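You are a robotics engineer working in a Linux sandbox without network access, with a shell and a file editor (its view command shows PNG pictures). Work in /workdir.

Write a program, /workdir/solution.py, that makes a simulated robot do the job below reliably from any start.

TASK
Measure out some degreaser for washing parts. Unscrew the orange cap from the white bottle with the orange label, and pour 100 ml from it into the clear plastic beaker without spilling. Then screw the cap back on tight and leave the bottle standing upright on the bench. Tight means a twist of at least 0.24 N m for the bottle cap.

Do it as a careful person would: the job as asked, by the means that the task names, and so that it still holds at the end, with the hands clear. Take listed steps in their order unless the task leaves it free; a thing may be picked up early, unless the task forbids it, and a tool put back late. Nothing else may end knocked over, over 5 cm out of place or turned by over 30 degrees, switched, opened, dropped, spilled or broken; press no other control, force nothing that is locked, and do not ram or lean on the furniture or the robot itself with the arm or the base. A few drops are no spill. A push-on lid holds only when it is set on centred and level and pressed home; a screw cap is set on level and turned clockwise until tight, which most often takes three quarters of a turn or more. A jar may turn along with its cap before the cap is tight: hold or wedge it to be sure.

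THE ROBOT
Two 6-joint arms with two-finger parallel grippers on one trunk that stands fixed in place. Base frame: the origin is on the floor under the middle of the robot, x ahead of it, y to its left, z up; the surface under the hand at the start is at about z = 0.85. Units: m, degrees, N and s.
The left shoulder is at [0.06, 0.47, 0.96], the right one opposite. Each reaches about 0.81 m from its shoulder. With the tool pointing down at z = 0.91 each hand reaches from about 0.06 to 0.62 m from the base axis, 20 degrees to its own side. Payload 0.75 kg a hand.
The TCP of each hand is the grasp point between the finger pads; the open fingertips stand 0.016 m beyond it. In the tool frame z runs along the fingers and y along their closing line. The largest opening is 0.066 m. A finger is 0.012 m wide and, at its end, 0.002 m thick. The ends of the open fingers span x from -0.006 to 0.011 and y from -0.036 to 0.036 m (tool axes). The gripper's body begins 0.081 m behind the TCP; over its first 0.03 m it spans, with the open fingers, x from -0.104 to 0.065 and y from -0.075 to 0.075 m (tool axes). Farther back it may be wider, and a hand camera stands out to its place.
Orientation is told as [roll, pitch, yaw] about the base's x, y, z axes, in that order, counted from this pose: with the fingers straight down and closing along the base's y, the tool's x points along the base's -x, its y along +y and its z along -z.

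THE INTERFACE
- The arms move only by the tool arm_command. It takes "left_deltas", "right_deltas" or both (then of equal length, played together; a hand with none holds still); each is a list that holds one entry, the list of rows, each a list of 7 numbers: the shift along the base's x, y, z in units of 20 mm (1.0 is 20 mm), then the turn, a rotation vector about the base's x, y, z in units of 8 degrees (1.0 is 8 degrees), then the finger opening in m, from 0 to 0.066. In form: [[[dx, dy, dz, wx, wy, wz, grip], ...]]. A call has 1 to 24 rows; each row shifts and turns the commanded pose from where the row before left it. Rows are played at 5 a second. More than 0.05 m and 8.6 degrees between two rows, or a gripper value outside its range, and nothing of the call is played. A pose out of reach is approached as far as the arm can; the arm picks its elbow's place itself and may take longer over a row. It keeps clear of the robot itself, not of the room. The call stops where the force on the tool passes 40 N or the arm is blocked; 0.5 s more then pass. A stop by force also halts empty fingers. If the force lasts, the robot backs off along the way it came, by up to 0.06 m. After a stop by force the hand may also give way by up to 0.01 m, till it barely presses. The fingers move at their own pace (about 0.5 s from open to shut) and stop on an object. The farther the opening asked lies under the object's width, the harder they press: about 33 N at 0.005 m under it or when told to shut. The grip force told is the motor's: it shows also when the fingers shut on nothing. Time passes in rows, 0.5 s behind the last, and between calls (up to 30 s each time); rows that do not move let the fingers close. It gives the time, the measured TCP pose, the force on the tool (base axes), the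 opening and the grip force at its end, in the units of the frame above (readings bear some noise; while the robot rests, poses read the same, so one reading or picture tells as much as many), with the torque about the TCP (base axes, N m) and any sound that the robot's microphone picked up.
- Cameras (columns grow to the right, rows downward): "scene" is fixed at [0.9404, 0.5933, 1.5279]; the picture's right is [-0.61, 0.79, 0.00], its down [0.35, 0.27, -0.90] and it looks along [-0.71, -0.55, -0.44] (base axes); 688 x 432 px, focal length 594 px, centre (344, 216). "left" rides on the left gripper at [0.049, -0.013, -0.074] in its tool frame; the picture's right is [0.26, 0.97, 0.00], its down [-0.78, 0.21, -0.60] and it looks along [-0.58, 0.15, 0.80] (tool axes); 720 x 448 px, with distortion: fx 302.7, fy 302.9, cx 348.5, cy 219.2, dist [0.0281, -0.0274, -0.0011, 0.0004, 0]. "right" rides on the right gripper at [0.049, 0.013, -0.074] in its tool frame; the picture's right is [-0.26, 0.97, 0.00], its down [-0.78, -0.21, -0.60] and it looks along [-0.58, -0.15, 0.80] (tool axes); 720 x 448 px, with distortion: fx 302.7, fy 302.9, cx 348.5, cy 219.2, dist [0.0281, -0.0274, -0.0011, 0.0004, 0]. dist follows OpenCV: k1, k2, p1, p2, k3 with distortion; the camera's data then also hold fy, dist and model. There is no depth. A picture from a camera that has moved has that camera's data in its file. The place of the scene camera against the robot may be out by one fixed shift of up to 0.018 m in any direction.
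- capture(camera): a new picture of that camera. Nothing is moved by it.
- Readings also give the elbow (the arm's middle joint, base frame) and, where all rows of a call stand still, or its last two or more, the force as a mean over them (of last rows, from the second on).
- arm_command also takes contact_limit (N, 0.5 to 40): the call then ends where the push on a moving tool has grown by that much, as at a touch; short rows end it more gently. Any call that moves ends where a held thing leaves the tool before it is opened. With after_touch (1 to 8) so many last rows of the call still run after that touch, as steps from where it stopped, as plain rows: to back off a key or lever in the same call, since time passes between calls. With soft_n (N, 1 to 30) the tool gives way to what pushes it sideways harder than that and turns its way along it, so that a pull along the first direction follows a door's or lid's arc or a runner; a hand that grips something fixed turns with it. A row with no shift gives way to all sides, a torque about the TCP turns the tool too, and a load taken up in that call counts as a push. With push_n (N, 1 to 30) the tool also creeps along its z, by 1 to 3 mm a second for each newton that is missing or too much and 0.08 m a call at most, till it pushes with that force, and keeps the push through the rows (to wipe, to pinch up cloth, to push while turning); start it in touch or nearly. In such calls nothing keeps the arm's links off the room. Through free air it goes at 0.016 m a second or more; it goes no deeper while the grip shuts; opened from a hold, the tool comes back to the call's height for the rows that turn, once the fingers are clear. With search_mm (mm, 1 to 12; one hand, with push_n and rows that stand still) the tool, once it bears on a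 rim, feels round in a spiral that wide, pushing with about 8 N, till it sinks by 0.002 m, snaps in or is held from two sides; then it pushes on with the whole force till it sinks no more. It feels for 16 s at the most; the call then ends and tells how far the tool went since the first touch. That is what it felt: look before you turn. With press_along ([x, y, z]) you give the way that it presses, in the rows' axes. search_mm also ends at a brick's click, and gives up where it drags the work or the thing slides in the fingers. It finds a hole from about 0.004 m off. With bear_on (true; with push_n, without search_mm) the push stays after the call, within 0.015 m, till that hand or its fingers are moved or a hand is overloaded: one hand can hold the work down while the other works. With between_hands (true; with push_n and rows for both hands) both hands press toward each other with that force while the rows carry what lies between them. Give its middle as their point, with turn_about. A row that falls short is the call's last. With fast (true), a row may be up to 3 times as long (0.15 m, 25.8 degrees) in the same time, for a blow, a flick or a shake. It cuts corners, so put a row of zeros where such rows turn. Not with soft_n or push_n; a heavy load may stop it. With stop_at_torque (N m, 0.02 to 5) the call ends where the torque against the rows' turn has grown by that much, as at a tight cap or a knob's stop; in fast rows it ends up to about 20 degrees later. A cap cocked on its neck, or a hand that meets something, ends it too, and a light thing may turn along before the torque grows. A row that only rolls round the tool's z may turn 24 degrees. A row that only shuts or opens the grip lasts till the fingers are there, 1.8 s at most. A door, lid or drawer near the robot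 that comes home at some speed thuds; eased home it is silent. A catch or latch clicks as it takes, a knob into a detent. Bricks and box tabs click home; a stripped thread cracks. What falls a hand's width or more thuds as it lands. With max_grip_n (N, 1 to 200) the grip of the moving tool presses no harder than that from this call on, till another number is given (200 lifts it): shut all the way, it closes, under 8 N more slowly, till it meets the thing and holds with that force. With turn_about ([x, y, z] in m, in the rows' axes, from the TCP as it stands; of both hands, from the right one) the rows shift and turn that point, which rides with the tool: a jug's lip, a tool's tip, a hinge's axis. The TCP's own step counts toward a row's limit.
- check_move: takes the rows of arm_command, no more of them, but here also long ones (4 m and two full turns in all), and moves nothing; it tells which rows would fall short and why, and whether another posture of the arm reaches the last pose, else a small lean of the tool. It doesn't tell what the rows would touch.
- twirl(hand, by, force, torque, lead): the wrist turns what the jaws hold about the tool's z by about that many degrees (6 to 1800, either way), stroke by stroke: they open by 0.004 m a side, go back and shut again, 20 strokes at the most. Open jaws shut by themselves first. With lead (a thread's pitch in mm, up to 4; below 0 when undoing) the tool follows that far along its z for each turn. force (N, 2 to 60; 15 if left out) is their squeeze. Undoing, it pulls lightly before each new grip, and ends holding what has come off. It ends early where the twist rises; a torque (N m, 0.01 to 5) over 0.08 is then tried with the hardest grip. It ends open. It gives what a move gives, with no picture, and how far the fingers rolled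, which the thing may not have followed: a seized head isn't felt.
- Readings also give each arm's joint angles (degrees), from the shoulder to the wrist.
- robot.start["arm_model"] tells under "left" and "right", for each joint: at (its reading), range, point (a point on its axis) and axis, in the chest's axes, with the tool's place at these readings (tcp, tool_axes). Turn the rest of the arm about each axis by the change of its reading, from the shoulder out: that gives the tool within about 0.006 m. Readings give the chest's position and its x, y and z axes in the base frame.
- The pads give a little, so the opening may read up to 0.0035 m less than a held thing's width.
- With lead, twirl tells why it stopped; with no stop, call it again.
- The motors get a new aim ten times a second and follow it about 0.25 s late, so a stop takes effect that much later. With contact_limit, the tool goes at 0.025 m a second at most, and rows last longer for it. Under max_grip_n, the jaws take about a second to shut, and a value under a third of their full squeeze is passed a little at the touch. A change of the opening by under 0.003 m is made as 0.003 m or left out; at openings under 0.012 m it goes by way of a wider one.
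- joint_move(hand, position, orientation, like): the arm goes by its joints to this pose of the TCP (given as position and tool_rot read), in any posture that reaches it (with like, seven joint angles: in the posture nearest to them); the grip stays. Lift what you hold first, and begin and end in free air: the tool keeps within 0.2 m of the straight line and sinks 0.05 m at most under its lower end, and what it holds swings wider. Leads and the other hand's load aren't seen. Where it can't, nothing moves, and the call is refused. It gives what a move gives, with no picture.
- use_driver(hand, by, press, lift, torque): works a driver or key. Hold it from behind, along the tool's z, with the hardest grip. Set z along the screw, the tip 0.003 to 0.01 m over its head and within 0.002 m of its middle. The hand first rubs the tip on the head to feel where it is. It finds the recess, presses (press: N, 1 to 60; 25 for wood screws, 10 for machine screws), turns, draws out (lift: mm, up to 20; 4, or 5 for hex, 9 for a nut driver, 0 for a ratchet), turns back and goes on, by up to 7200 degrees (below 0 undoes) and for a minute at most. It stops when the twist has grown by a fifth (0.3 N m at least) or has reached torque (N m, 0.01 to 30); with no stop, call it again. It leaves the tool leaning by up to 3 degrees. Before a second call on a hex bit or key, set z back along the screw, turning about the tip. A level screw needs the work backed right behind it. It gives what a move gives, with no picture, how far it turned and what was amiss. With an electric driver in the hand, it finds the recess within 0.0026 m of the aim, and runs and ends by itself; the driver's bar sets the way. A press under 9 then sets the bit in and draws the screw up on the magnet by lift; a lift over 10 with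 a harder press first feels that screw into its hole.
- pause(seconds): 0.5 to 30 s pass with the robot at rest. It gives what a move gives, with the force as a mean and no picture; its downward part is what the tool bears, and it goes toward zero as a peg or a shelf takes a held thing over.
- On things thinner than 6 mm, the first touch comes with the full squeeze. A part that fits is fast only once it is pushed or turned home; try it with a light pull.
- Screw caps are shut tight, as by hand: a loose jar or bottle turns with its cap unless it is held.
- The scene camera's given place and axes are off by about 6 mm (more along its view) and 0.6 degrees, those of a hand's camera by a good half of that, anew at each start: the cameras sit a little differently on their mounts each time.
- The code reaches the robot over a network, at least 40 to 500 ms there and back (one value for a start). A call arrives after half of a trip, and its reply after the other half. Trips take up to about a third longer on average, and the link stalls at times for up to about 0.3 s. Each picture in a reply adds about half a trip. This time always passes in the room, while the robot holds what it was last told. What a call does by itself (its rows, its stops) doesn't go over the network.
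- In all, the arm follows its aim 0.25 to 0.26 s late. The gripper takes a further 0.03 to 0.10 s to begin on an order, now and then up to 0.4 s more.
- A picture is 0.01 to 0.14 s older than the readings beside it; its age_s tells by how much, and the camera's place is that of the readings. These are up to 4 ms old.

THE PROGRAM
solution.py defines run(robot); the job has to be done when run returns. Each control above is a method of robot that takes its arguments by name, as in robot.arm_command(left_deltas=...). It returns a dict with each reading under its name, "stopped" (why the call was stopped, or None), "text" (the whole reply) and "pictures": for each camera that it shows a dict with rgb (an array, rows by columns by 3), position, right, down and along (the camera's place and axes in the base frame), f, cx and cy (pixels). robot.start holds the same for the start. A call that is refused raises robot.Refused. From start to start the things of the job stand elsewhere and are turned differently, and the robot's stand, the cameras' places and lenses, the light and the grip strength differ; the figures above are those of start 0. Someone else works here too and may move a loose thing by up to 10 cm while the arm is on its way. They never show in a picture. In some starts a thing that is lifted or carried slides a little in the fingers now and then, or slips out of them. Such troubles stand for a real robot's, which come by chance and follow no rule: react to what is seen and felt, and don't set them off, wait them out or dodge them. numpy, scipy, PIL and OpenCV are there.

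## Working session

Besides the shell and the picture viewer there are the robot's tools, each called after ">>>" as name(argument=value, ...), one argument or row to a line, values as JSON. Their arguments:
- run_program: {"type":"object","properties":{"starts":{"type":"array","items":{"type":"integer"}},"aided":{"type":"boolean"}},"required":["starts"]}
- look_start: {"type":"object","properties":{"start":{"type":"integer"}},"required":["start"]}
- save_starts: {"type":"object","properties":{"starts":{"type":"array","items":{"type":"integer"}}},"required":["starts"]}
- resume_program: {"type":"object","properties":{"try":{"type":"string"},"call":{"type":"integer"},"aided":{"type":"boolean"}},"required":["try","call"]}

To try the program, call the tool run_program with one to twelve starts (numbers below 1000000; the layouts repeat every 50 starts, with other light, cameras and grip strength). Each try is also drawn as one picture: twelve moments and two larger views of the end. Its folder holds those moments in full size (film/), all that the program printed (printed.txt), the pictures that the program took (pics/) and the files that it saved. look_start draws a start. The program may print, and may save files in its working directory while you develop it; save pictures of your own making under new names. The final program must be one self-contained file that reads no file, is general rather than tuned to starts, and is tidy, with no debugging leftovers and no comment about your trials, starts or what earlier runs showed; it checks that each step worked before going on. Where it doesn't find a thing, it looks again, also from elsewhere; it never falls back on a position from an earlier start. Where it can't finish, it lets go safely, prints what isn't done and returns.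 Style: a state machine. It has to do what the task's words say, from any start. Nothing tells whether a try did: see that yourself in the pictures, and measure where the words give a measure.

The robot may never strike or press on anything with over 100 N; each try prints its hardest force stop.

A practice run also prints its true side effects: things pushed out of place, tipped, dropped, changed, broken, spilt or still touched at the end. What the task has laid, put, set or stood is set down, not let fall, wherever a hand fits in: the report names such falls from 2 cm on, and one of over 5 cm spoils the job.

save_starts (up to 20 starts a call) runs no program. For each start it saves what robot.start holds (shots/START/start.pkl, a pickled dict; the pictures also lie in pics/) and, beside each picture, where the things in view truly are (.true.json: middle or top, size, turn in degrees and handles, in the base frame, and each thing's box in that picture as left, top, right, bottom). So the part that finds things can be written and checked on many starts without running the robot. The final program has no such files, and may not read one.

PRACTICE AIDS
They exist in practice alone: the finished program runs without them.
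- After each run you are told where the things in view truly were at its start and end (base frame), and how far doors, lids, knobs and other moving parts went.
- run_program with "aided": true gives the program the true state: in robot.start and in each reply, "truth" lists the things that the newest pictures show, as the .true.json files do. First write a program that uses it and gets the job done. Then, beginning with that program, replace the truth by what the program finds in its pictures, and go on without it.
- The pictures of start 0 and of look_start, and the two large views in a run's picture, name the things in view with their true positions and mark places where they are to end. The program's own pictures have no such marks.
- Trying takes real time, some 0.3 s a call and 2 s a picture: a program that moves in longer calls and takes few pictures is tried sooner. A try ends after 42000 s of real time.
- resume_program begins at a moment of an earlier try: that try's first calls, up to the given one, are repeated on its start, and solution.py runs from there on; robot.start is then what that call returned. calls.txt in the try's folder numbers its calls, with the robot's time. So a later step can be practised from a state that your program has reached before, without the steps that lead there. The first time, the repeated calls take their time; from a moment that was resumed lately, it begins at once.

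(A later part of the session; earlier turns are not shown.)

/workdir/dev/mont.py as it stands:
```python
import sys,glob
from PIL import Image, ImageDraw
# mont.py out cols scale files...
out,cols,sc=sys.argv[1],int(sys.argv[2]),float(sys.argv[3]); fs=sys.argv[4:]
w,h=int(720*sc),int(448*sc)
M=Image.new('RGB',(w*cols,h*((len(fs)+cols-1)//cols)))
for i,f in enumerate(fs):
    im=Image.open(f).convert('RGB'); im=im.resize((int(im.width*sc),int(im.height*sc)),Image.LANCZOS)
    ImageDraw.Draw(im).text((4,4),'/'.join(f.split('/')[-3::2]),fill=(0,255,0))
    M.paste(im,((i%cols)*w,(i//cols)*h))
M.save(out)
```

>>> run_program(
  starts=[2,8,24,26,1,4],
  aided=true,
)

```text
start 2: the program ran to its end; ended at 145 s after 82 calls; force stops 0; side effects: degreaser is still touched; picture: runs/052_start2/film.png
truly, at the start (base frame, m): degreaser bottle middle [0.408, 0.056, 0.944], turned -26.0 degrees; wash beaker middle [0.473, -0.075, 0.895], turned -170.0 degrees; bottle cap middle [0.408, 0.056, 1.033], turned -26.0 degrees; yellow harness brake connector middle [0.599, 0.189, 0.865], turned -60.0 degrees; blue-ringed harness throttle connector middle [0.609, 0.203, 0.868], turned -80.0 degrees; green harness display connector middle [0.62, 0.201, 0.876], turned -59.0 degrees; yellow-ringed harness brake connector middle [0.607, 0.228, 0.864], turned -121.0 degrees; wiring harness middle [0.595, 0.239, 0.857], turned 163.0 degrees; harness branch middle [0.629, 0.249, 0.869]; harness branch middle [0.632, 0.244, 0.865]; harness branch middle [0.633, 0.247, 0.858]; harness cable middle [0.64, 0.218, 0.859]
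truly, at the end (base frame, m): degreaser bottle middle [0.398, 0.051, 0.944], turned -20.0 degrees; wash beaker middle [0.473, -0.075, 0.895], turned -170.0 degrees; bottle cap middle [0.398, 0.051, 1.034], turned -20.0 degrees; yellow harness brake connector middle [0.599, 0.189, 0.865], turned -60.0 degrees; blue-ringed harness throttle connector middle [0.609, 0.203, 0.868], turned -80.0 degrees; green harness display connector middle [0.62, 0.201, 0.876], turned -59.0 degrees; right brake handle middle [0.663, 0.105, 0.862], turned to -0.0 degrees (shut 0.0, open 22.0); yellow-ringed harness brake connector middle [0.607, 0.228, 0.864], turned -121.0 degrees; wiring harness middle [0.595, 0.239, 0.857], turned 163.0 degrees; left brake handle middle [0.683, -0.013, 0.862], turned to -0.0 degrees (shut 0.0, open 22.0); harness cable middle [0.64, 0.218, 0.859]; brake lever lead middle [0.699, 0.058, 0.855]; harness branch middle [0.629, 0.249, 0.869]; harness branch middle [0.632, 0.244, 0.865]; harness branch middle [0.633, 0.247, 0.858]; left brake lever middle [0.702, 0.052, 0.865], turned -90.0 degrees
truly, parts that move: left brake handle turns from 0 (shut) to 22 (open) degrees: -0 at the start, -0 to -0 on the way, -0 at the end; right brake handle turns from 0 (shut) to 22 (open) degrees: -0 at the start, -0 to -0 on the way, -0 at the end
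39 the bottle has slid in the fingers
64 the bottle has slid in the fingers
82 Not done: the dose is not poured (about 0 ml are in the beaker); the cap is not screwed back on tight; the bottle was not seen standing free

start 8: the program ran to its end; ended at 113 s after 77 calls; force stops 0; side effects: degreaser is still touched; picture: runs/052_start8/film.png
truly, at the start (base frame, m): degreaser bottle middle [0.487, -0.032, 0.944], turned -137.0 degrees; wash beaker middle [0.399, -0.227, 0.895], turned 59.0 degrees; bottle cap middle [0.487, -0.032, 1.033], turned -137.0 degrees; test lead plug middle [0.541, 0.516, 0.855], turned 96.0 degrees; lock ring middle [0.55, -0.38, 0.9], turned -90.0 degrees
truly, at the end (base frame, m): degreaser bottle middle [0.478, -0.041, 0.945], turned -137.0 degrees; wash beaker middle [0.399, -0.227, 0.895], turned 59.0 degrees; bottle cap middle [0.476, -0.042, 1.034], turned -137.0 degrees; right brake lever middle [0.675, 0.08, 0.865], turned -90.0 degrees; left barrel adjuster middle [0.702, 0.012, 0.865], turned to 0.0 degrees (shut 0.0, open 1800.0); brake lever lead middle [0.693, 0.072, 0.855]; cable band middle [0.735, -0.017, 0.863], turned -90.0 degrees; wrapped motor power lead middle [0.737, -0.023, 0.86]; power lead sleeve middle [0.731, 0.042, 0.856], turned 4.0 degrees; speed sensor lead middle [0.744, 0.004, 0.86]; motor signal cable middle [0.745, -0.003, 0.858]; motor signal plug middle [0.784, -0.074, 0.855], turned -153.0 degrees; motor power plug middle [0.784, -0.105, 0.856], turned -165.0 degrees; left crank arm middle [0.869, -0.008, 0.862], turned 5.0 degrees; mid-drive motor middle [0.824, 0.166, 0.919], turned 90.0 degrees; lock ring middle [0.55, -0.38, 0.9], turned -90.0 degrees
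truly, parts that move: left brake handle turns from 0 (shut) to 22 (open) degrees: -0 at the start, -0 to -0 on the way, -0 at the end; left barrel adjuster turns from 0 (shut) to 1800 (open) degrees: 0 at the start, 0 to 0 on the way, 0 at the end
39 the bottle has slid in the fingers
64 the bottle has slid in the fingers
77 Not done: the dose is not poured (about 0 ml are in the beaker); the cap is not screwed back on tight; the bottle was not seen standing free

start 24: the program ran to its end; ended at 131 s after 90 calls; force stops 0; side effects: degreaser is still touched; picture: runs/052_start24/film.png
truly, at the start (base frame, m): degreaser bottle middle [0.415, 0.135, 0.944], turned 171.0 degrees; wash beaker middle [0.341, -0.096, 0.895], turned -27.0 degrees; bottle cap middle [0.415, 0.135, 1.033], turned 171.0 degrees; yellow harness brake connector middle [0.599, 0.189, 0.865], turned -60.0 degrees; wiring harness middle [0.595, 0.239, 0.857], turned 163.0 degrees; blue-ringed harness throttle connector middle [0.609, 0.203, 0.868], turned -80.0 degrees; yellow-ringed harness brake connector middle [0.607, 0.228, 0.864], turned -121.0 degrees; green harness display connector middle [0.62, 0.201, 0.876], turned -59.0 degrees; harness branch middle [0.629, 0.249, 0.869]
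truly, at the end (base frame, m): degreaser bottle middle [0.358, 0.082, 0.944], turned 176.0 degrees; wash beaker middle [0.341, -0.096, 0.895], turned -27.0 degrees; bottle cap middle [0.358, 0.082, 1.034], turned 176.0 degrees; yellow harness brake connector middle [0.599, 0.189, 0.865], turned -60.0 degrees; blue-ringed harness throttle connector middle [0.609, 0.203, 0.868], turned -80.0 degrees; green harness display connector middle [0.62, 0.201, 0.876], turned -59.0 degrees; yellow-ringed harness brake connector middle [0.607, 0.228, 0.864], turned -121.0 degrees; wiring harness middle [0.595, 0.239, 0.857], turned 163.0 degrees; right brake handle middle [0.663, 0.105, 0.862], turned to -0.0 degrees (shut 0.0, open 22.0); harness cable middle [0.64, 0.218, 0.859]; harness branch middle [0.629, 0.249, 0.869]; harness branch middle [0.632, 0.244, 0.865]; harness branch middle [0.633, 0.247, 0.858]; left brake handle middle [0.683, -0.013, 0.862], turned to -0.0 degrees (shut 0.0, open 22.0); brake lever lead middle [0.699, 0.058, 0.855]; left brake lever middle [0.702, 0.052, 0.865], turned -90.0 degrees
truly, parts that move: left brake handle turns from 0 (shut) to 22 (open) degrees: -0 at the start, -0 to -0 on the way, -0 at the end; right brake handle turns from 0 (shut) to 22 (open) degrees: -0 at the start, -0 to -0 on the way, -0 at the end
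39 the bottle has slid in the fingers
64 the bottle has slid in the fingers
90 Not done: the dose is not poured (about 0 ml are in the beaker); the cap is not screwed back on tight; the bottle was not seen standing free

start 26: the program ran to its end; ended at 140 s after 99 calls; force stops 0; side effects: degreaser is still touched; picture: runs/052_start26/film.png
truly, at the start (base frame, m): degreaser bottle middle [0.442, 0.093, 0.944], turned -6.0 degrees; wash beaker middle [0.577, -0.163, 0.895], turned 133.0 degrees; bottle cap middle [0.442, 0.093, 1.033], turned -6.0 degrees
truly, at the end (base frame, m): degreaser bottle middle [0.465, 0.123, 0.944], turned -4.0 degrees; wash beaker middle [0.577, -0.163, 0.895], turned 133.0 degrees; bottle cap middle [0.465, 0.123, 1.034], turned -4.0 degrees; yellow harness brake connector middle [0.649, 0.189, 0.865], turned -60.0 degrees; green harness display connector middle [0.67, 0.201, 0.876], turned -59.0 degrees; yellow-ringed harness brake connector middle [0.657, 0.228, 0.864], turned -121.0 degrees; wiring harness middle [0.645, 0.239, 0.857], turned 163.0 degrees; harness main connector middle [0.694, 0.188, 0.856], turned 56.0 degrees; harness cable middle [0.69, 0.219, 0.859]; harness branch middle [0.679, 0.249, 0.869]; right brake handle middle [0.713, 0.106, 0.862], turned to -0.0 degrees (shut 0.0, open 22.0); harness branch middle [0.682, 0.244, 0.865]; harness branch middle [0.683, 0.247, 0.858]; harness branch middle [0.689, 0.24, 0.859]; brake lever lead middle [0.749, 0.058, 0.855]; left brake handle middle [0.733, -0.012, 0.862], turned to -0.0 degrees (shut 0.0, open 22.0)
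truly, parts that move: left brake handle turns from 0 (shut) to 22 (open) degrees: -0 at the start, -0 to -0 on the way, -0 at the end; right brake handle turns from 0 (shut) to 22 (open) degrees: -0 at the start, -0 to -0 on the way, -0 at the end
50 the bottle has slid in the fingers
78 the bottle has slid in the fingers
99 Not done: the dose is not poured (about 0 ml are in the beaker); the cap is not screwed back on tight; the bottle was not seen standing free

start 1: the program ran to its end; ended at 171 s after 100 calls; force stops 0; side effects: degreaser is still touched; picture: runs/052_start1/film.png
truly, at the start (base frame, m): degreaser bottle middle [0.439, 0.112, 0.944], turned -83.0 degrees; wash beaker middle [0.409, -0.107, 0.895], turned -31.0 degrees; bottle cap middle [0.439, 0.112, 1.033], turned -83.0 degrees; microfibre cloth middle [0.38, -0.562, 0.853], its own corners [[0.27, -0.467, 0.854], [0.285, -0.669, 0.853], [0.489, -0.657, 0.855], [0.476, -0.452, 0.856]], 100% lying open; nail brush middle [0.52, -0.42, 0.867], turned -5.0 degrees; lock ring middle [0.55, -0.33, 0.9], turned -90.0 degrees; yellow harness brake connector middle [0.549, 0.189, 0.865], turned -60.0 degrees; blue-ringed harness throttle connector middle [0.559, 0.203, 0.868], turned -80.0 degrees; green harness display connector middle [0.57, 0.201, 0.876], turned -59.0 degrees; yellow-ringed harness brake connector middle [0.557, 0.228, 0.864], turned -121.0 degrees; wiring harness middle [0.545, 0.239, 0.857], turned 163.0 degrees; sponge middle [0.48, -0.73, 0.866]; harness branch middle [0.579, 0.249, 0.869]; harness branch middle [0.582, 0.244, 0.865]; harness cable middle [0.59, 0.219, 0.859]; harness branch middle [0.583, 0.247, 0.858]
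truly, at the end (base frame, m): degreaser bottle middle [0.394, 0.081, 0.944], turned -79.0 degrees; wash beaker middle [0.409, -0.107, 0.895], turned -31.0 degrees; bottle cap middle [0.394, 0.081, 1.034], turned -79.0 degrees; yellow harness brake connector middle [0.549, 0.189, 0.865], turned -60.0 degrees; blue-ringed harness throttle connector middle [0.559, 0.203, 0.868], turned -80.0 degrees; green harness display connector middle [0.57, 0.201, 0.876], turned -59.0 degrees; yellow-ringed harness brake connector middle [0.557, 0.228, 0.864], turned -121.0 degrees; right brake handle middle [0.613, 0.106, 0.862], turned to -0.0 degrees (shut 0.0, open 22.0); wiring harness middle [0.545, 0.239, 0.857], turned 163.0 degrees; harness main connector middle [0.594, 0.188, 0.856], turned 56.0 degrees; harness cable middle [0.59, 0.219, 0.859]; harness branch middle [0.579, 0.249, 0.869]; harness branch middle [0.582, 0.244, 0.865]; harness branch middle [0.589, 0.24, 0.859]; harness branch middle [0.583, 0.247, 0.858]; left brake handle middle [0.633, -0.012, 0.862], turned to -0.0 degrees (shut 0.0, open 22.0)
truly, parts that move: left brake handle turns from 0 (shut) to 22 (open) degrees: -0 at the start, -0 to -0 on the way, -0 at the end; right brake handle turns from 0 (shut) to 22 (open) degrees: -0 at the start, -0 to -0 on the way, -0 at the end
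49 the bottle has slid in the fingers
74 the bottle has slid in the fingers
100 Not done: the dose is not poured (about 0 ml are in the beaker); the cap is not screwed back on tight; the bottle was not seen standing free

start 4: the program ran to its end; ended at 124 s after 83 calls; force stops 0; side effects: degreaser is still touched; picture: runs/052_start4/film.png
truly, at the start (base frame, m): degreaser bottle middle [0.351, 0.096, 0.944], turned 88.0 degrees; wash beaker middle [0.319, -0.14, 0.895], turned 11.0 degrees; bottle cap middle [0.351, 0.096, 1.033], turned 88.0 degrees; microfibre cloth middle [0.38, -0.612, 0.853], its own corners [[0.27, -0.517, 0.854], [0.285, -0.719, 0.853], [0.489, -0.707, 0.855], [0.476, -0.502, 0.856]], 100% lying open; nail brush middle [0.52, -0.47, 0.867], turned -5.0 degrees; lock ring middle [0.55, -0.38, 0.9], turned -90.0 degrees; yellow harness brake connector middle [0.549, 0.139, 0.865], turned -60.0 degrees; blue-ringed harness throttle connector middle [0.559, 0.153, 0.868], turned -80.0 degrees; yellow-ringed harness brake connector middle [0.557, 0.178, 0.864], turned -121.0 degrees; green harness display connector middle [0.57, 0.151, 0.876], turned -59.0 degrees; wiring harness middle [0.545, 0.189, 0.857], turned 163.0 degrees; harness branch middle [0.579, 0.199, 0.869]; harness branch middle [0.582, 0.194, 0.865]; harness branch middle [0.583, 0.197, 0.858]; harness branch middle [0.589, 0.19, 0.859]; harness cable middle [0.59, 0.169, 0.859]
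truly, at the end (base frame, m): degreaser bottle middle [0.318, 0.059, 0.944], turned 84.0 degrees; wash beaker middle [0.319, -0.14, 0.895], turned 11.0 degrees; bottle cap middle [0.317, 0.058, 1.034], turned 84.0 degrees; yellow harness brake connector middle [0.549, 0.139, 0.865], turned -60.0 degrees; blue-ringed harness throttle connector middle [0.559, 0.153, 0.868], turned -80.0 degrees; green harness display connector middle [0.57, 0.151, 0.876], turned -59.0 degrees; yellow-ringed harness brake connector middle [0.557, 0.178, 0.864], turned -121.0 degrees; wiring harness middle [0.545, 0.189, 0.857], turned 163.0 degrees; harness main connector middle [0.594, 0.138, 0.856], turned 56.0 degrees; right brake handle middle [0.613, 0.056, 0.862], turned to -0.0 degrees (shut 0.0, open 22.0); harness cable middle [0.59, 0.169, 0.859]; harness branch middle [0.579, 0.199, 0.869]; harness branch middle [0.582, 0.194, 0.865]; harness branch middle [0.583, 0.197, 0.858]; harness branch middle [0.589, 0.19, 0.859]; brake lever lead middle [0.649, 0.008, 0.855]
truly, parts that move: right brake handle turns from 0 (shut) to 22 (open) degrees: -0 at the start, -0 to -0 on the way, -0 at the end; left brake handle turns from 0 (shut) to 22 (open) degrees: -0 at the start, -0 to -0 on the way, -0 at the end
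36 the bottle has slid in the fingers
66 the bottle has slid in the fingers
83 Not done: the dose is not poured (about 0 ml are in the beaker); the cap is not screwed back on tight; the bottle was not seen standing free
```

```bash
cd /workdir; for s in 2 8 24 26 1 4; do echo "--- $s"; grep -E "BASE|DRAGGED|AFTER|FAILED|foot=|find_hold" runs/052_start$s/log.txt | sed -e 's/ was h=.*//' | cut -c1-200; done
```

```text
--- 2
BASE true lean along=0.0 side=0.0 z=0.944 centre along=4 h=97 w=0.0627
DRAGGED 0.03 -0.045 true lean along=-2.6 side=-0.7 z=0.945 centre along=5 h=124 w=0.063
[41 t=62.1] find_hold ('h=116.4 at=[ 0.  -0.2  1.6] lean=0.3 side=-0.3', array([0.94, 0.52, 0.99]))
     5.3s foot=1.0474244317877912 true lean along=-2.6 side=-0.7 z=0.945 centre along=5 h=124 w=0.063
[48 t=75.8] find_hold ('h=95.4 at=[-0.2  1.1 -3.2] lean=3.0 side=0.3', array([0.89, 0.92, 1.  ]))
     5.6s foot=-8.309650217640685 true lean along=0.0 side=0.0 z=0.944 centre along=0 h=98 w=0.066
[52 t=85.7] find_hold ('h=91.6 at=[0.  1.2 0.2] lean=3.2 side=-0.0', array([0.9 , 0.83, 0.99]))
     4.6s foot=-4.875605175885534 true lean along=0.0 side=0.0 z=0.944 centre along=5 h=95 w=0.066
AFTER true lean along=-0.3 side=-0.6 z=0.944 centre along=6 h=95 w=0.0637
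DRAGGED 0.02 0.035 true lean along=0.9 side=0.2 z=0.944 centre along=8 h=114 w=0.064
[66 t=108.9] find_hold ('h=106.1 at=[0.7 0.  5.8] lean=6.6 side=0.6', array([0.92, 0.91, 0.96]))
     5.4s foot=-6.483382489868128 true lean along=1.4 side=-0.1 z=0.944 centre along=8 h=114 w=0.064
[74 t=124.0] find_hold ('h=91.2 at=[-0.1 -0.1 -0.5] lean=5.6 side=0.7', array([0.84, 0.87, 1.  ]))
     5.7s foot=-9.501248621858249 true lean along=0.0 side=0.0 z=0.944 centre along=3 h=96 w=0.066
[78 t=133.9] find_hold ('h=81.7 at=[0.6 0.  6.7] lean=5.2 side=0.2', array([0.79, 0.69, 0.98]))
     6.1s foot=-0.6657479781970177 true lean along=0.0 side=0.0 z=0.944 centre along=10 h=88 w=0.066
AFTER true lean along=0.0 side=0.0 z=0.944 centre along=11 h=87 w=0.0634
--- 8
BASE true lean along=0.0 side=0.0 z=0.944 centre along=-1 h=91 w=0.0617
DRAGGED 0.035 -0.03 true lean along=-2.3 side=-0.2 z=0.945 centre along=-1 h=124 w=0.0617
[41 t=50.9] find_hold ('h=119.4 at=[-0.  -0.5 -1.4] lean=0.9 side=0.1', array([0.82, 0.53, 0.93]))
     5.5s foot=-3.219313711527949 true lean along=-2.3 side=-0.2 z=0.945 centre along=-1 h=124 w=0.0617
[48 t=63.2] find_hold ('h=89.8 at=[-0.2 -0.3 -3. ] lean=4.0 side=-0.0', array([0.94, 0.58, 1.  ]))
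     5.8s foot=-9.21992734339544 true lean along=0.0 side=0.0 z=0.944 centre along=-4 h=98 w=0.066
[52 t=72.2] find_hold ('h=90.1 at=[-0.   0.5 -0.2] lean=4.0 side=-0.1', array([0.85, 0.87, 0.99]))
     4.3s foot=-6.439542985389846 true lean along=0.0 side=0.0 z=0.944 centre along=1 h=94 w=0.066
AFTER true lean along=0.0 side=0.0 z=0.944 centre along=3 h=95 w=0.0625
DRAGGED 0.03 0.05 true lean along=20.9 side=-1.3 z=0.947 centre along=-10 h=123 w=0.062
[66 t=92.8] find_hold None
     5.2s foot=None true lean along=21.0 side=-0.7 z=0.946 centre along=-10 h=123 w=0.062
[73 t=104.8] find_hold None
     5.3s foot=None true lean along=0.0 side=0.0 z=0.944 centre along=-31 h=100 w=0.066
FAILED the right hand missed the bottle
--- 24
BASE true lean along=0.0 side=0.0 z=0.944 centre along=3 h=88 w=0.0632
DRAGGED 0.02 -0.06 true lean along=-1.3 side=-0.6 z=0.945 centre along=3 h=107 w=0.0632
[41 t=48.7] find_hold ('h=94.9 at=[0.1 0.2 3.9] lean=1.5 side=-0.1', array([0.87, 0.83, 0.92]))
     5.2s foot=1.4516327466850276 true lean along=-2.2 side=-0.6 z=0.945 centre along=3 h=107 w=0.0632
[48 t=59.3] find_hold ('h=93.0 at=[-0.2  1.8 -3. ] lean=4.0 side=0.0', array([0.96, 0.96, 0.97]))
     5.4s foot=-9.396627211091523 true lean along=0.0 side=0.0 z=0.944 centre along=0 h=97 w=0.066
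[52 t=67.1] find_hold ('h=85.5 at=[0.2 1.7 2.8] lean=3.7 side=-0.5', array([0.93, 0.92, 0.96]))
     6.4s foot=-2.67959427488923 true lean along=0.0 side=0.0 z=0.944 centre along=6 h=89 w=0.066
AFTER true lean along=0.0 side=0.0 z=0.944 centre along=7 h=91 w=0.0632
DRAGGED 0.035 0.02 true lean along=7.8 side=-0.8 z=0.946 centre along=3 h=125 w=0.0634
[66 t=87.3] find_hold ('h=116.8 at=[1.1 0.5 4.2] lean=14.4 side=-0.2', array([0.99, 0.83, 0.99]))
     4.7s foot=-25.036719836927013 true lean along=7.3 side=-0.4 z=0.946 centre along=4 h=125 w=0.0634
[70 t=95.1] find_hold ('h=116.4 at=[0.6 0.9 4.9] lean=6.7 side=-0.4', array([0.94, 0.57, 0.94]))
     5.1s foot=-8.686257623196191 true lean along=-0.4 side=-0.5 z=0.944 centre along=6 h=124 w=0.0632
[74 t=102.6] find_hold ('h=116.6 at=[0.5 0.8 4.7] lean=6.6 side=-0.3', array([0.98, 0.64, 0.92]))
     5.2s foot=-8.834119334226342 true lean along=-0.4 side=-0.5 z=0.944 centre along=6 h=124 w=0.0632
[82 t=115.0] find_hold ('h=94.3 at=[0.1 1.5 1.1] lean=7.5 side=-0.0', array([0.93, 1.  , 0.96]))
     5.6s foot=-11.274719914305564 true lean along=0.0 side=0.0 z=0.944 centre along=4 h=98 w=0.066
[86 t=123.0] find_hold ('h=85.8 at=[1.  1.5 8.1] lean=7.3 side=-0.4', array([0.94, 0.91, 0.95]))
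     5.7s foot=-2.843630340041259 true lean along=0.0 side=0.0 z=0.944 centre along=11 h=90 w=0.066
AFTER true lean along=0.0 side=0.0 z=0.944 centre along=12 h=91 w=0.0631
--- 26
BASE true lean along=0.0 side=0.0 z=0.944 centre along=1 h=92 w=0.0627
DRAGGED 0.038 -0.055 true lean along=-26.3 side=0.5 z=0.946 centre along=11 h=130 w=0.062
[52 t=61.3] find_hold ('h=123.2 at=[ 1.9  0.2 -4.4] lean=-22.6 side=0.3', array([0.97, 0.64, 0.85]))
     5.1s foot=44.22067055427015 true lean along=-26.1 side=0.5 z=0.945 centre along=10 h=130 w=0.062
[56 t=70.6] find_hold ('h=121.7 at=[ 0.2  0.5 -2.6] lean=-4.1 side=-0.0', array([0.99, 0.37, 0.87]))
     5.7s foot=6.044415135230796 true lean along=-6.8 side=-0.1 z=0.946 centre along=3 h=130 w=0.062
[64 t=84.7] find_hold ('h=118.1 at=[0.5 0.8 7.6] lean=3.8 side=-0.2', array([0.66, 0.44, 0.92]))
     4.2s foot=-0.35450333497177855 true lean along=0.0 side=0.0 z=0.944 centre along=9 h=124 w=0.066
AFTER true lean along=-0.9 side=0.0 z=0.944 centre along=10 h=122 w=0.0649
DRAGGED 0.01 0.03 true lean along=0.9 side=-0.1 z=0.944 centre along=9 h=121 w=0.0649
[80 t=106.2] find_hold ('h=114.1 at=[-0.1  0.4  9.1] lean=-0.7 side=-0.3', array([0.87, 0.44, 0.91]))
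     5.0s foot=10.516473409997174 true lean along=0.0 side=0.0 z=0.944 centre along=10 h=121 w=0.0649
[84 t=113.6] find_hold ('h=113.9 at=[0.  0.1 9.2] lean=0.2 side=-0.2', array([0.94, 0.48, 0.92]))
     4.9s foot=8.758947394869931 true lean along=1.4 side=0.4 z=0.945 centre along=10 h=121 w=0.0649
[88 t=120.9] find_hold ('h=113.3 at=[0.4 0.3 8.7] lean=2.9 side=0.1', array([0.8 , 0.52, 0.88]))
     5.4s foot=3.017926944776206 true lean along=3.6 side=-0.2 z=0.945 centre along=9 h=122 w=0.0649
[95 t=132.2] find_hold ('h=93.5 at=[-0.   0.4 -0.1] lean=-0.9 side=-0.3', array([0.87, 0.91, 0.91]))
     5.5s foot=1.43206698573628 true lean along=0.0 side=0.0 z=0.944 centre along=2 h=98 w=0.066
AFTER true lean along=0.0 side=0.0 z=0.944 centre along=3 h=96 w=0.0636
--- 1
BASE true lean along=0.0 side=0.0 z=0.944 centre along=-5 h=83 w=0.0632
DRAGGED 0.01 -0.035 true lean along=-2.1 side=-1.0 z=0.945 centre along=-4 h=95 w=0.0632
[51 t=71.3] find_hold ('h=94.1 at=[0.  0.6 1.3] lean=1.4 side=-0.8', array([0.78, 0.92, 1.  ]))
     5.7s foot=-1.071625389620856 true lean along=-2.1 side=-1.0 z=0.945 centre along=-5 h=95 w=0.0632
[58 t=84.4] find_hold ('h=94.8 at=[-0.1  0.4 -1.2] lean=3.9 side=0.4', array([0.77, 0.75, 1.  ]))
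     5.1s foot=-7.5808184162442505 true lean along=0.0 side=0.0 z=0.944 centre along=-5 h=92 w=0.066
[62 t=93.2] find_hold ('h=88.4 at=[ 0.1 -0.   2.2] lean=3.9 side=0.3', array([0.7 , 0.75, 1.  ]))
     5.4s foot=-3.742853491039144 true lean along=0.0 side=0.0 z=0.944 centre along=-2 h=87 w=0.066
AFTER true lean along=-0.5 side=0.3 z=0.944 centre along=-1 h=88 w=0.0632
DRAGGED 0.03 0.04 true lean along=17.7 side=-2.0 z=0.947 centre along=-9 h=114 w=0.0632
[76 t=117.2] find_hold ('h=108.6 at=[ 0.6 -0.1  1.3] lean=23.7 side=-0.5', array([0.76, 0.78, 0.  ]))
     5.2s foot=-43.66040861333109 true lean along=17.4 side=-2.5 z=0.947 centre along=-8 h=114 w=0.0632
[80 t=127.6] find_hold ('h=114.0 at=[0.2 0.2 1.9] lean=6.6 side=0.1', array([0.84, 0.77, 1.  ]))
     5.6s foot=-11.277430224157502 true lean along=-0.9 side=-0.2 z=0.944 centre along=-3 h=113 w=0.0632
[84 t=136.9] find_hold ('h=114.3 at=[0.2 0.3 2.1] lean=6.3 side=0.1', array([0.9 , 0.78, 1.  ]))
     5.4s foot=-10.484257997333323 true lean along=-0.9 side=-0.2 z=0.944 centre along=-2 h=113 w=0.0632
[92 t=151.7] find_hold ('h=98.7 at=[-0.   0.6 -0.4] lean=7.2 side=0.4', array([0.92, 0.88, 0.98]))
     5.0s foot=-12.793052692267548 true lean along=0.0 side=0.0 z=0.944 centre along=-4 h=93 w=0.066
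[96 t=160.5] find_hold ('h=88.7 at=[1.  0.8 8.2] lean=6.9 side=-0.2', array([0.86, 0.89, 0.99]))
     5.7s foot=-2.414462779224247 true lean along=0.0 side=0.0 z=0.944 centre along=5 h=83 w=0.066
AFTER true lean along=0.0 side=0.0 z=0.944 centre along=6 h=82 w=0.063
--- 4
BASE true lean along=0.0 side=0.0 z=0.944 centre along=1 h=93 w=0.0628
DRAGGED 0.03 0.03 true lean along=11.8 side=0.5 z=0.947 centre along=-5 h=121 w=0.0622
[38 t=46.8] find_hold ('h=112.5 at=[-0.2  0.2 -0.9] lean=13.9 side=-0.3', array([0.92, 0.85, 0.  ]))
     5.3s foot=-28.196835192335513 true lean along=12.4 side=0.1 z=0.947 centre along=-5 h=121 w=0.062
[42 t=55.7] find_hold ('h=113.1 at=[-0.   0.2 -0.4] lean=2.8 side=0.8', array([0.93, 0.84, 1.  ]))
     4.6s foot=-5.925896975047307 true lean along=0.0 side=0.0 z=0.944 centre along=-0 h=119 w=0.062
[50 t=67.9] find_hold ('h=94.2 at=[-0.1  0.5 -3.2] lean=2.8 side=0.3', array([0.99, 0.94, 0.96]))
     4.0s foot=-7.685751605385816 true lean along=0.0 side=0.0 z=0.944 centre along=-1 h=96 w=0.066
[54 t=74.3] find_hold ('h=87.1 at=[0.1 0.5 2. ] lean=2.3 side=0.2', array([0.88, 0.93, 0.98]))
     5.2s foot=-1.526514776849952 true lean along=0.0 side=0.0 z=0.944 centre along=3 h=90 w=0.066
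AFTER true lean along=0.0 side=0.0 z=0.944 centre along=4 h=91 w=0.064
DRAGGED 0.015 -0.05 true lean along=-1.4 side=0.5 z=0.945 centre along=4 h=107 w=0.0633
[68 t=95.3] find_hold ('h=100.7 at=[0.2 0.1 2.5] lean=4.7 side=0.7', array([0.88, 0.94, 0.95]))
     5.3s foot=-5.815894028403157 true lean along=-1.4 side=-0.4 z=0.945 centre along=3 h=107 w=0.0633
[75 t=107.5] find_hold ('h=93.0 at=[-0.1  0.5 -1.3] lean=6.1 side=0.8', array([0.87, 1.  , 0.99]))
     5.4s foot=-11.146487904623303 true lean along=0.0 side=0.0 z=0.944 centre along=1 h=96 w=0.066
[79 t=115.5] find_hold ('h=87.7 at=[0.4 0.3 4.2] lean=5.9 side=0.4', array([0.82, 1.  , 0.99]))
     5.3s foot=-4.929252661699024 true lean along=-0.9 side=0.0 z=0.944 centre along=6 h=91 w=0.066
AFTER true lean along=-0.9 side=0.0 z=0.944 centre along=6 h=91 w=0.064
```

```bash
cd /workdir && sed -n '/DRAGGED 0.038/,/AFTER/p' runs/052_start26/log.txt | cut -c1-260; sed -n 50,68p runs/052_start26/calls.txt | cut -c1-200; ls runs/052_start8/pics | tail -22 | tr '\n' ' '; cat dev/vis.py | head -30
```

```text
DRAGGED 0.038 -0.055 true lean along=-26.3 side=0.5 z=0.946 centre along=11 h=130 w=0.062
== 50 t=60.1 regrip
PRINT the bottle has slid in the fingers
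[52 t=61.3] find_hold ('h=123.2 at=[ 1.9  0.2 -4.4] lean=-22.6 side=0.3', array([0.97, 0.64, 0.85])) was h=124.3 at=[0. 0. 0.] lean=0.0 side=-0.0 w 0.062 0.0627
     5.1s foot=44.22067055427015 true lean along=-26.1 side=0.5 z=0.945 centre along=10 h=130 w=0.062
[56 t=70.6] find_hold ('h=121.7 at=[ 0.2  0.5 -2.6] lean=-4.1 side=-0.0', array([0.99, 0.37, 0.87])) was h=124.3 at=[0. 0. 0.] lean=0.0 side=-0.0 w 0.062 0.0627
     5.7s foot=6.044415135230796 true lean along=-6.8 side=-0.1 z=0.946 centre along=3 h=130 w=0.062
[64 t=84.7] find_hold ('h=118.1 at=[0.5 0.8 7.6] lean=3.8 side=-0.2', array([0.66, 0.44, 0.92])) was h=124.3 at=[0. 0. 0.] lean=0.0 side=-0.0 w 0.066 0.0627
     4.2s foot=-0.35450333497177855 true lean along=0.0 side=0.0 z=0.944 centre along=9 h=124 w=0.066
[67 t=93.1] note_standing held=116.8 b=[0.4341 0.0824 0.8553] right p=[0.4292 0.0906 0.9721] aim-p=[-3.  1. 10.] w=0.0649 q=[60.2, 38.8, 0.0, 88.0, 20.3, -37.0, -20.6] tle=[0.442, 0.092, 0.944]/1/-7 cap=[0.441, 0.091, 1.034]/1/-7 ker=[0.577, -0.163, 0.895]/0/1
AFTER true lean along=-0.9 side=0.0 z=0.944 centre along=10 h=122 w=0.0649
50 60.2 s capture
51 61.3 s pause
52 61.4 s capture
53 66.5 s capture
54 69.5 s arm_command
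55 70.6 s pause
56 70.6 s capture
57 76.4 s capture
58 77.8 s arm_command
59 79.2 s arm_command
60 81.1 s arm_command
61 82.7 s arm_command
62 83.7 s arm_command
63 84.7 s pause
64 84.8 s capture
65 89.3 s capture
66 91.7 s arm_command
67 93.1 s arm_command
68 93.1 s capture
056_right.json 056_right.png 057_scene.json 057_scene.png 060_right.json 060_right.png 061_scene.json 061_scene.png 064_scene.json 064_scene.png 074_scene.json 074_scene.png 076_right.json 076_right.png 077_scene.json 077_scene.png 084_right.json 084_right.png 085_scene.json 085_scene.png 088_scene.json 088_scene.png for _f in sorted(__import__('glob').glob('/workdir/src/[a-d]_*.py')): exec(open(_f).read())
exec(open('/workdir/dev/util.py').read())
np.set_printoptions(precision=4, suppress=True, linewidth=200)
def draw(view,pose,contours,box=None,size=500,pad=12):
    uv=np.vstack([view.project(pose.place(c[0])) for c in contours if len(c[0])])
    if box is None:
        lo,hi=uv.min(0)-pad,uv.max(0)+pad; c=(lo+hi)/2; r=(hi-lo).max()/2
    else: c,r=np.array(box[:2]),box[2]
    k=size/(2*r); A=np.array([[k,0,-k*(c[0]-r)],[0,k,-k*(c[1]-r)]])
    im=cv2.warpAffine(view.rgb.astype(np.uint8),A,(size,size),flags=cv2.INTER_CUBIC)
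    for p in uv: cv2.circle(im,tuple(int(round(x*16)) for x in A@[*p,1]),20,(0,255,0),-1,cv2.LINE_AA,4)
    return im
R0=np.diag([-1.,1,-1])
MOUNT={h:Pose([.0486,s*.0133,-.074],np.array([[-s*.256,.9667,0],[-.7762,-s*.2055,-.596],[-.5763,-s*.1526,.803]]).T) for h,s in (('left',-1),('right',1))}
def vw(f,w=.066):
    c=load(f); h=f[:-4].split('_')[-1]
    if h=='scene': return View(c)
    return View(c,Pose(c['position'],np.array([c['right'],c['down'],c['along']]).T)@MOUNT[h].inverse,w)
```

```bash
cd /workdir && python dev/mont.py /tmp/m.png 2 0.9 runs/052_start8/pics/076_right.png runs/052_start8/pics/077_scene.png runs/052_start8/pics/084_right.png runs/052_start8/pics/085_scene.png
```

```text
(no output)
```

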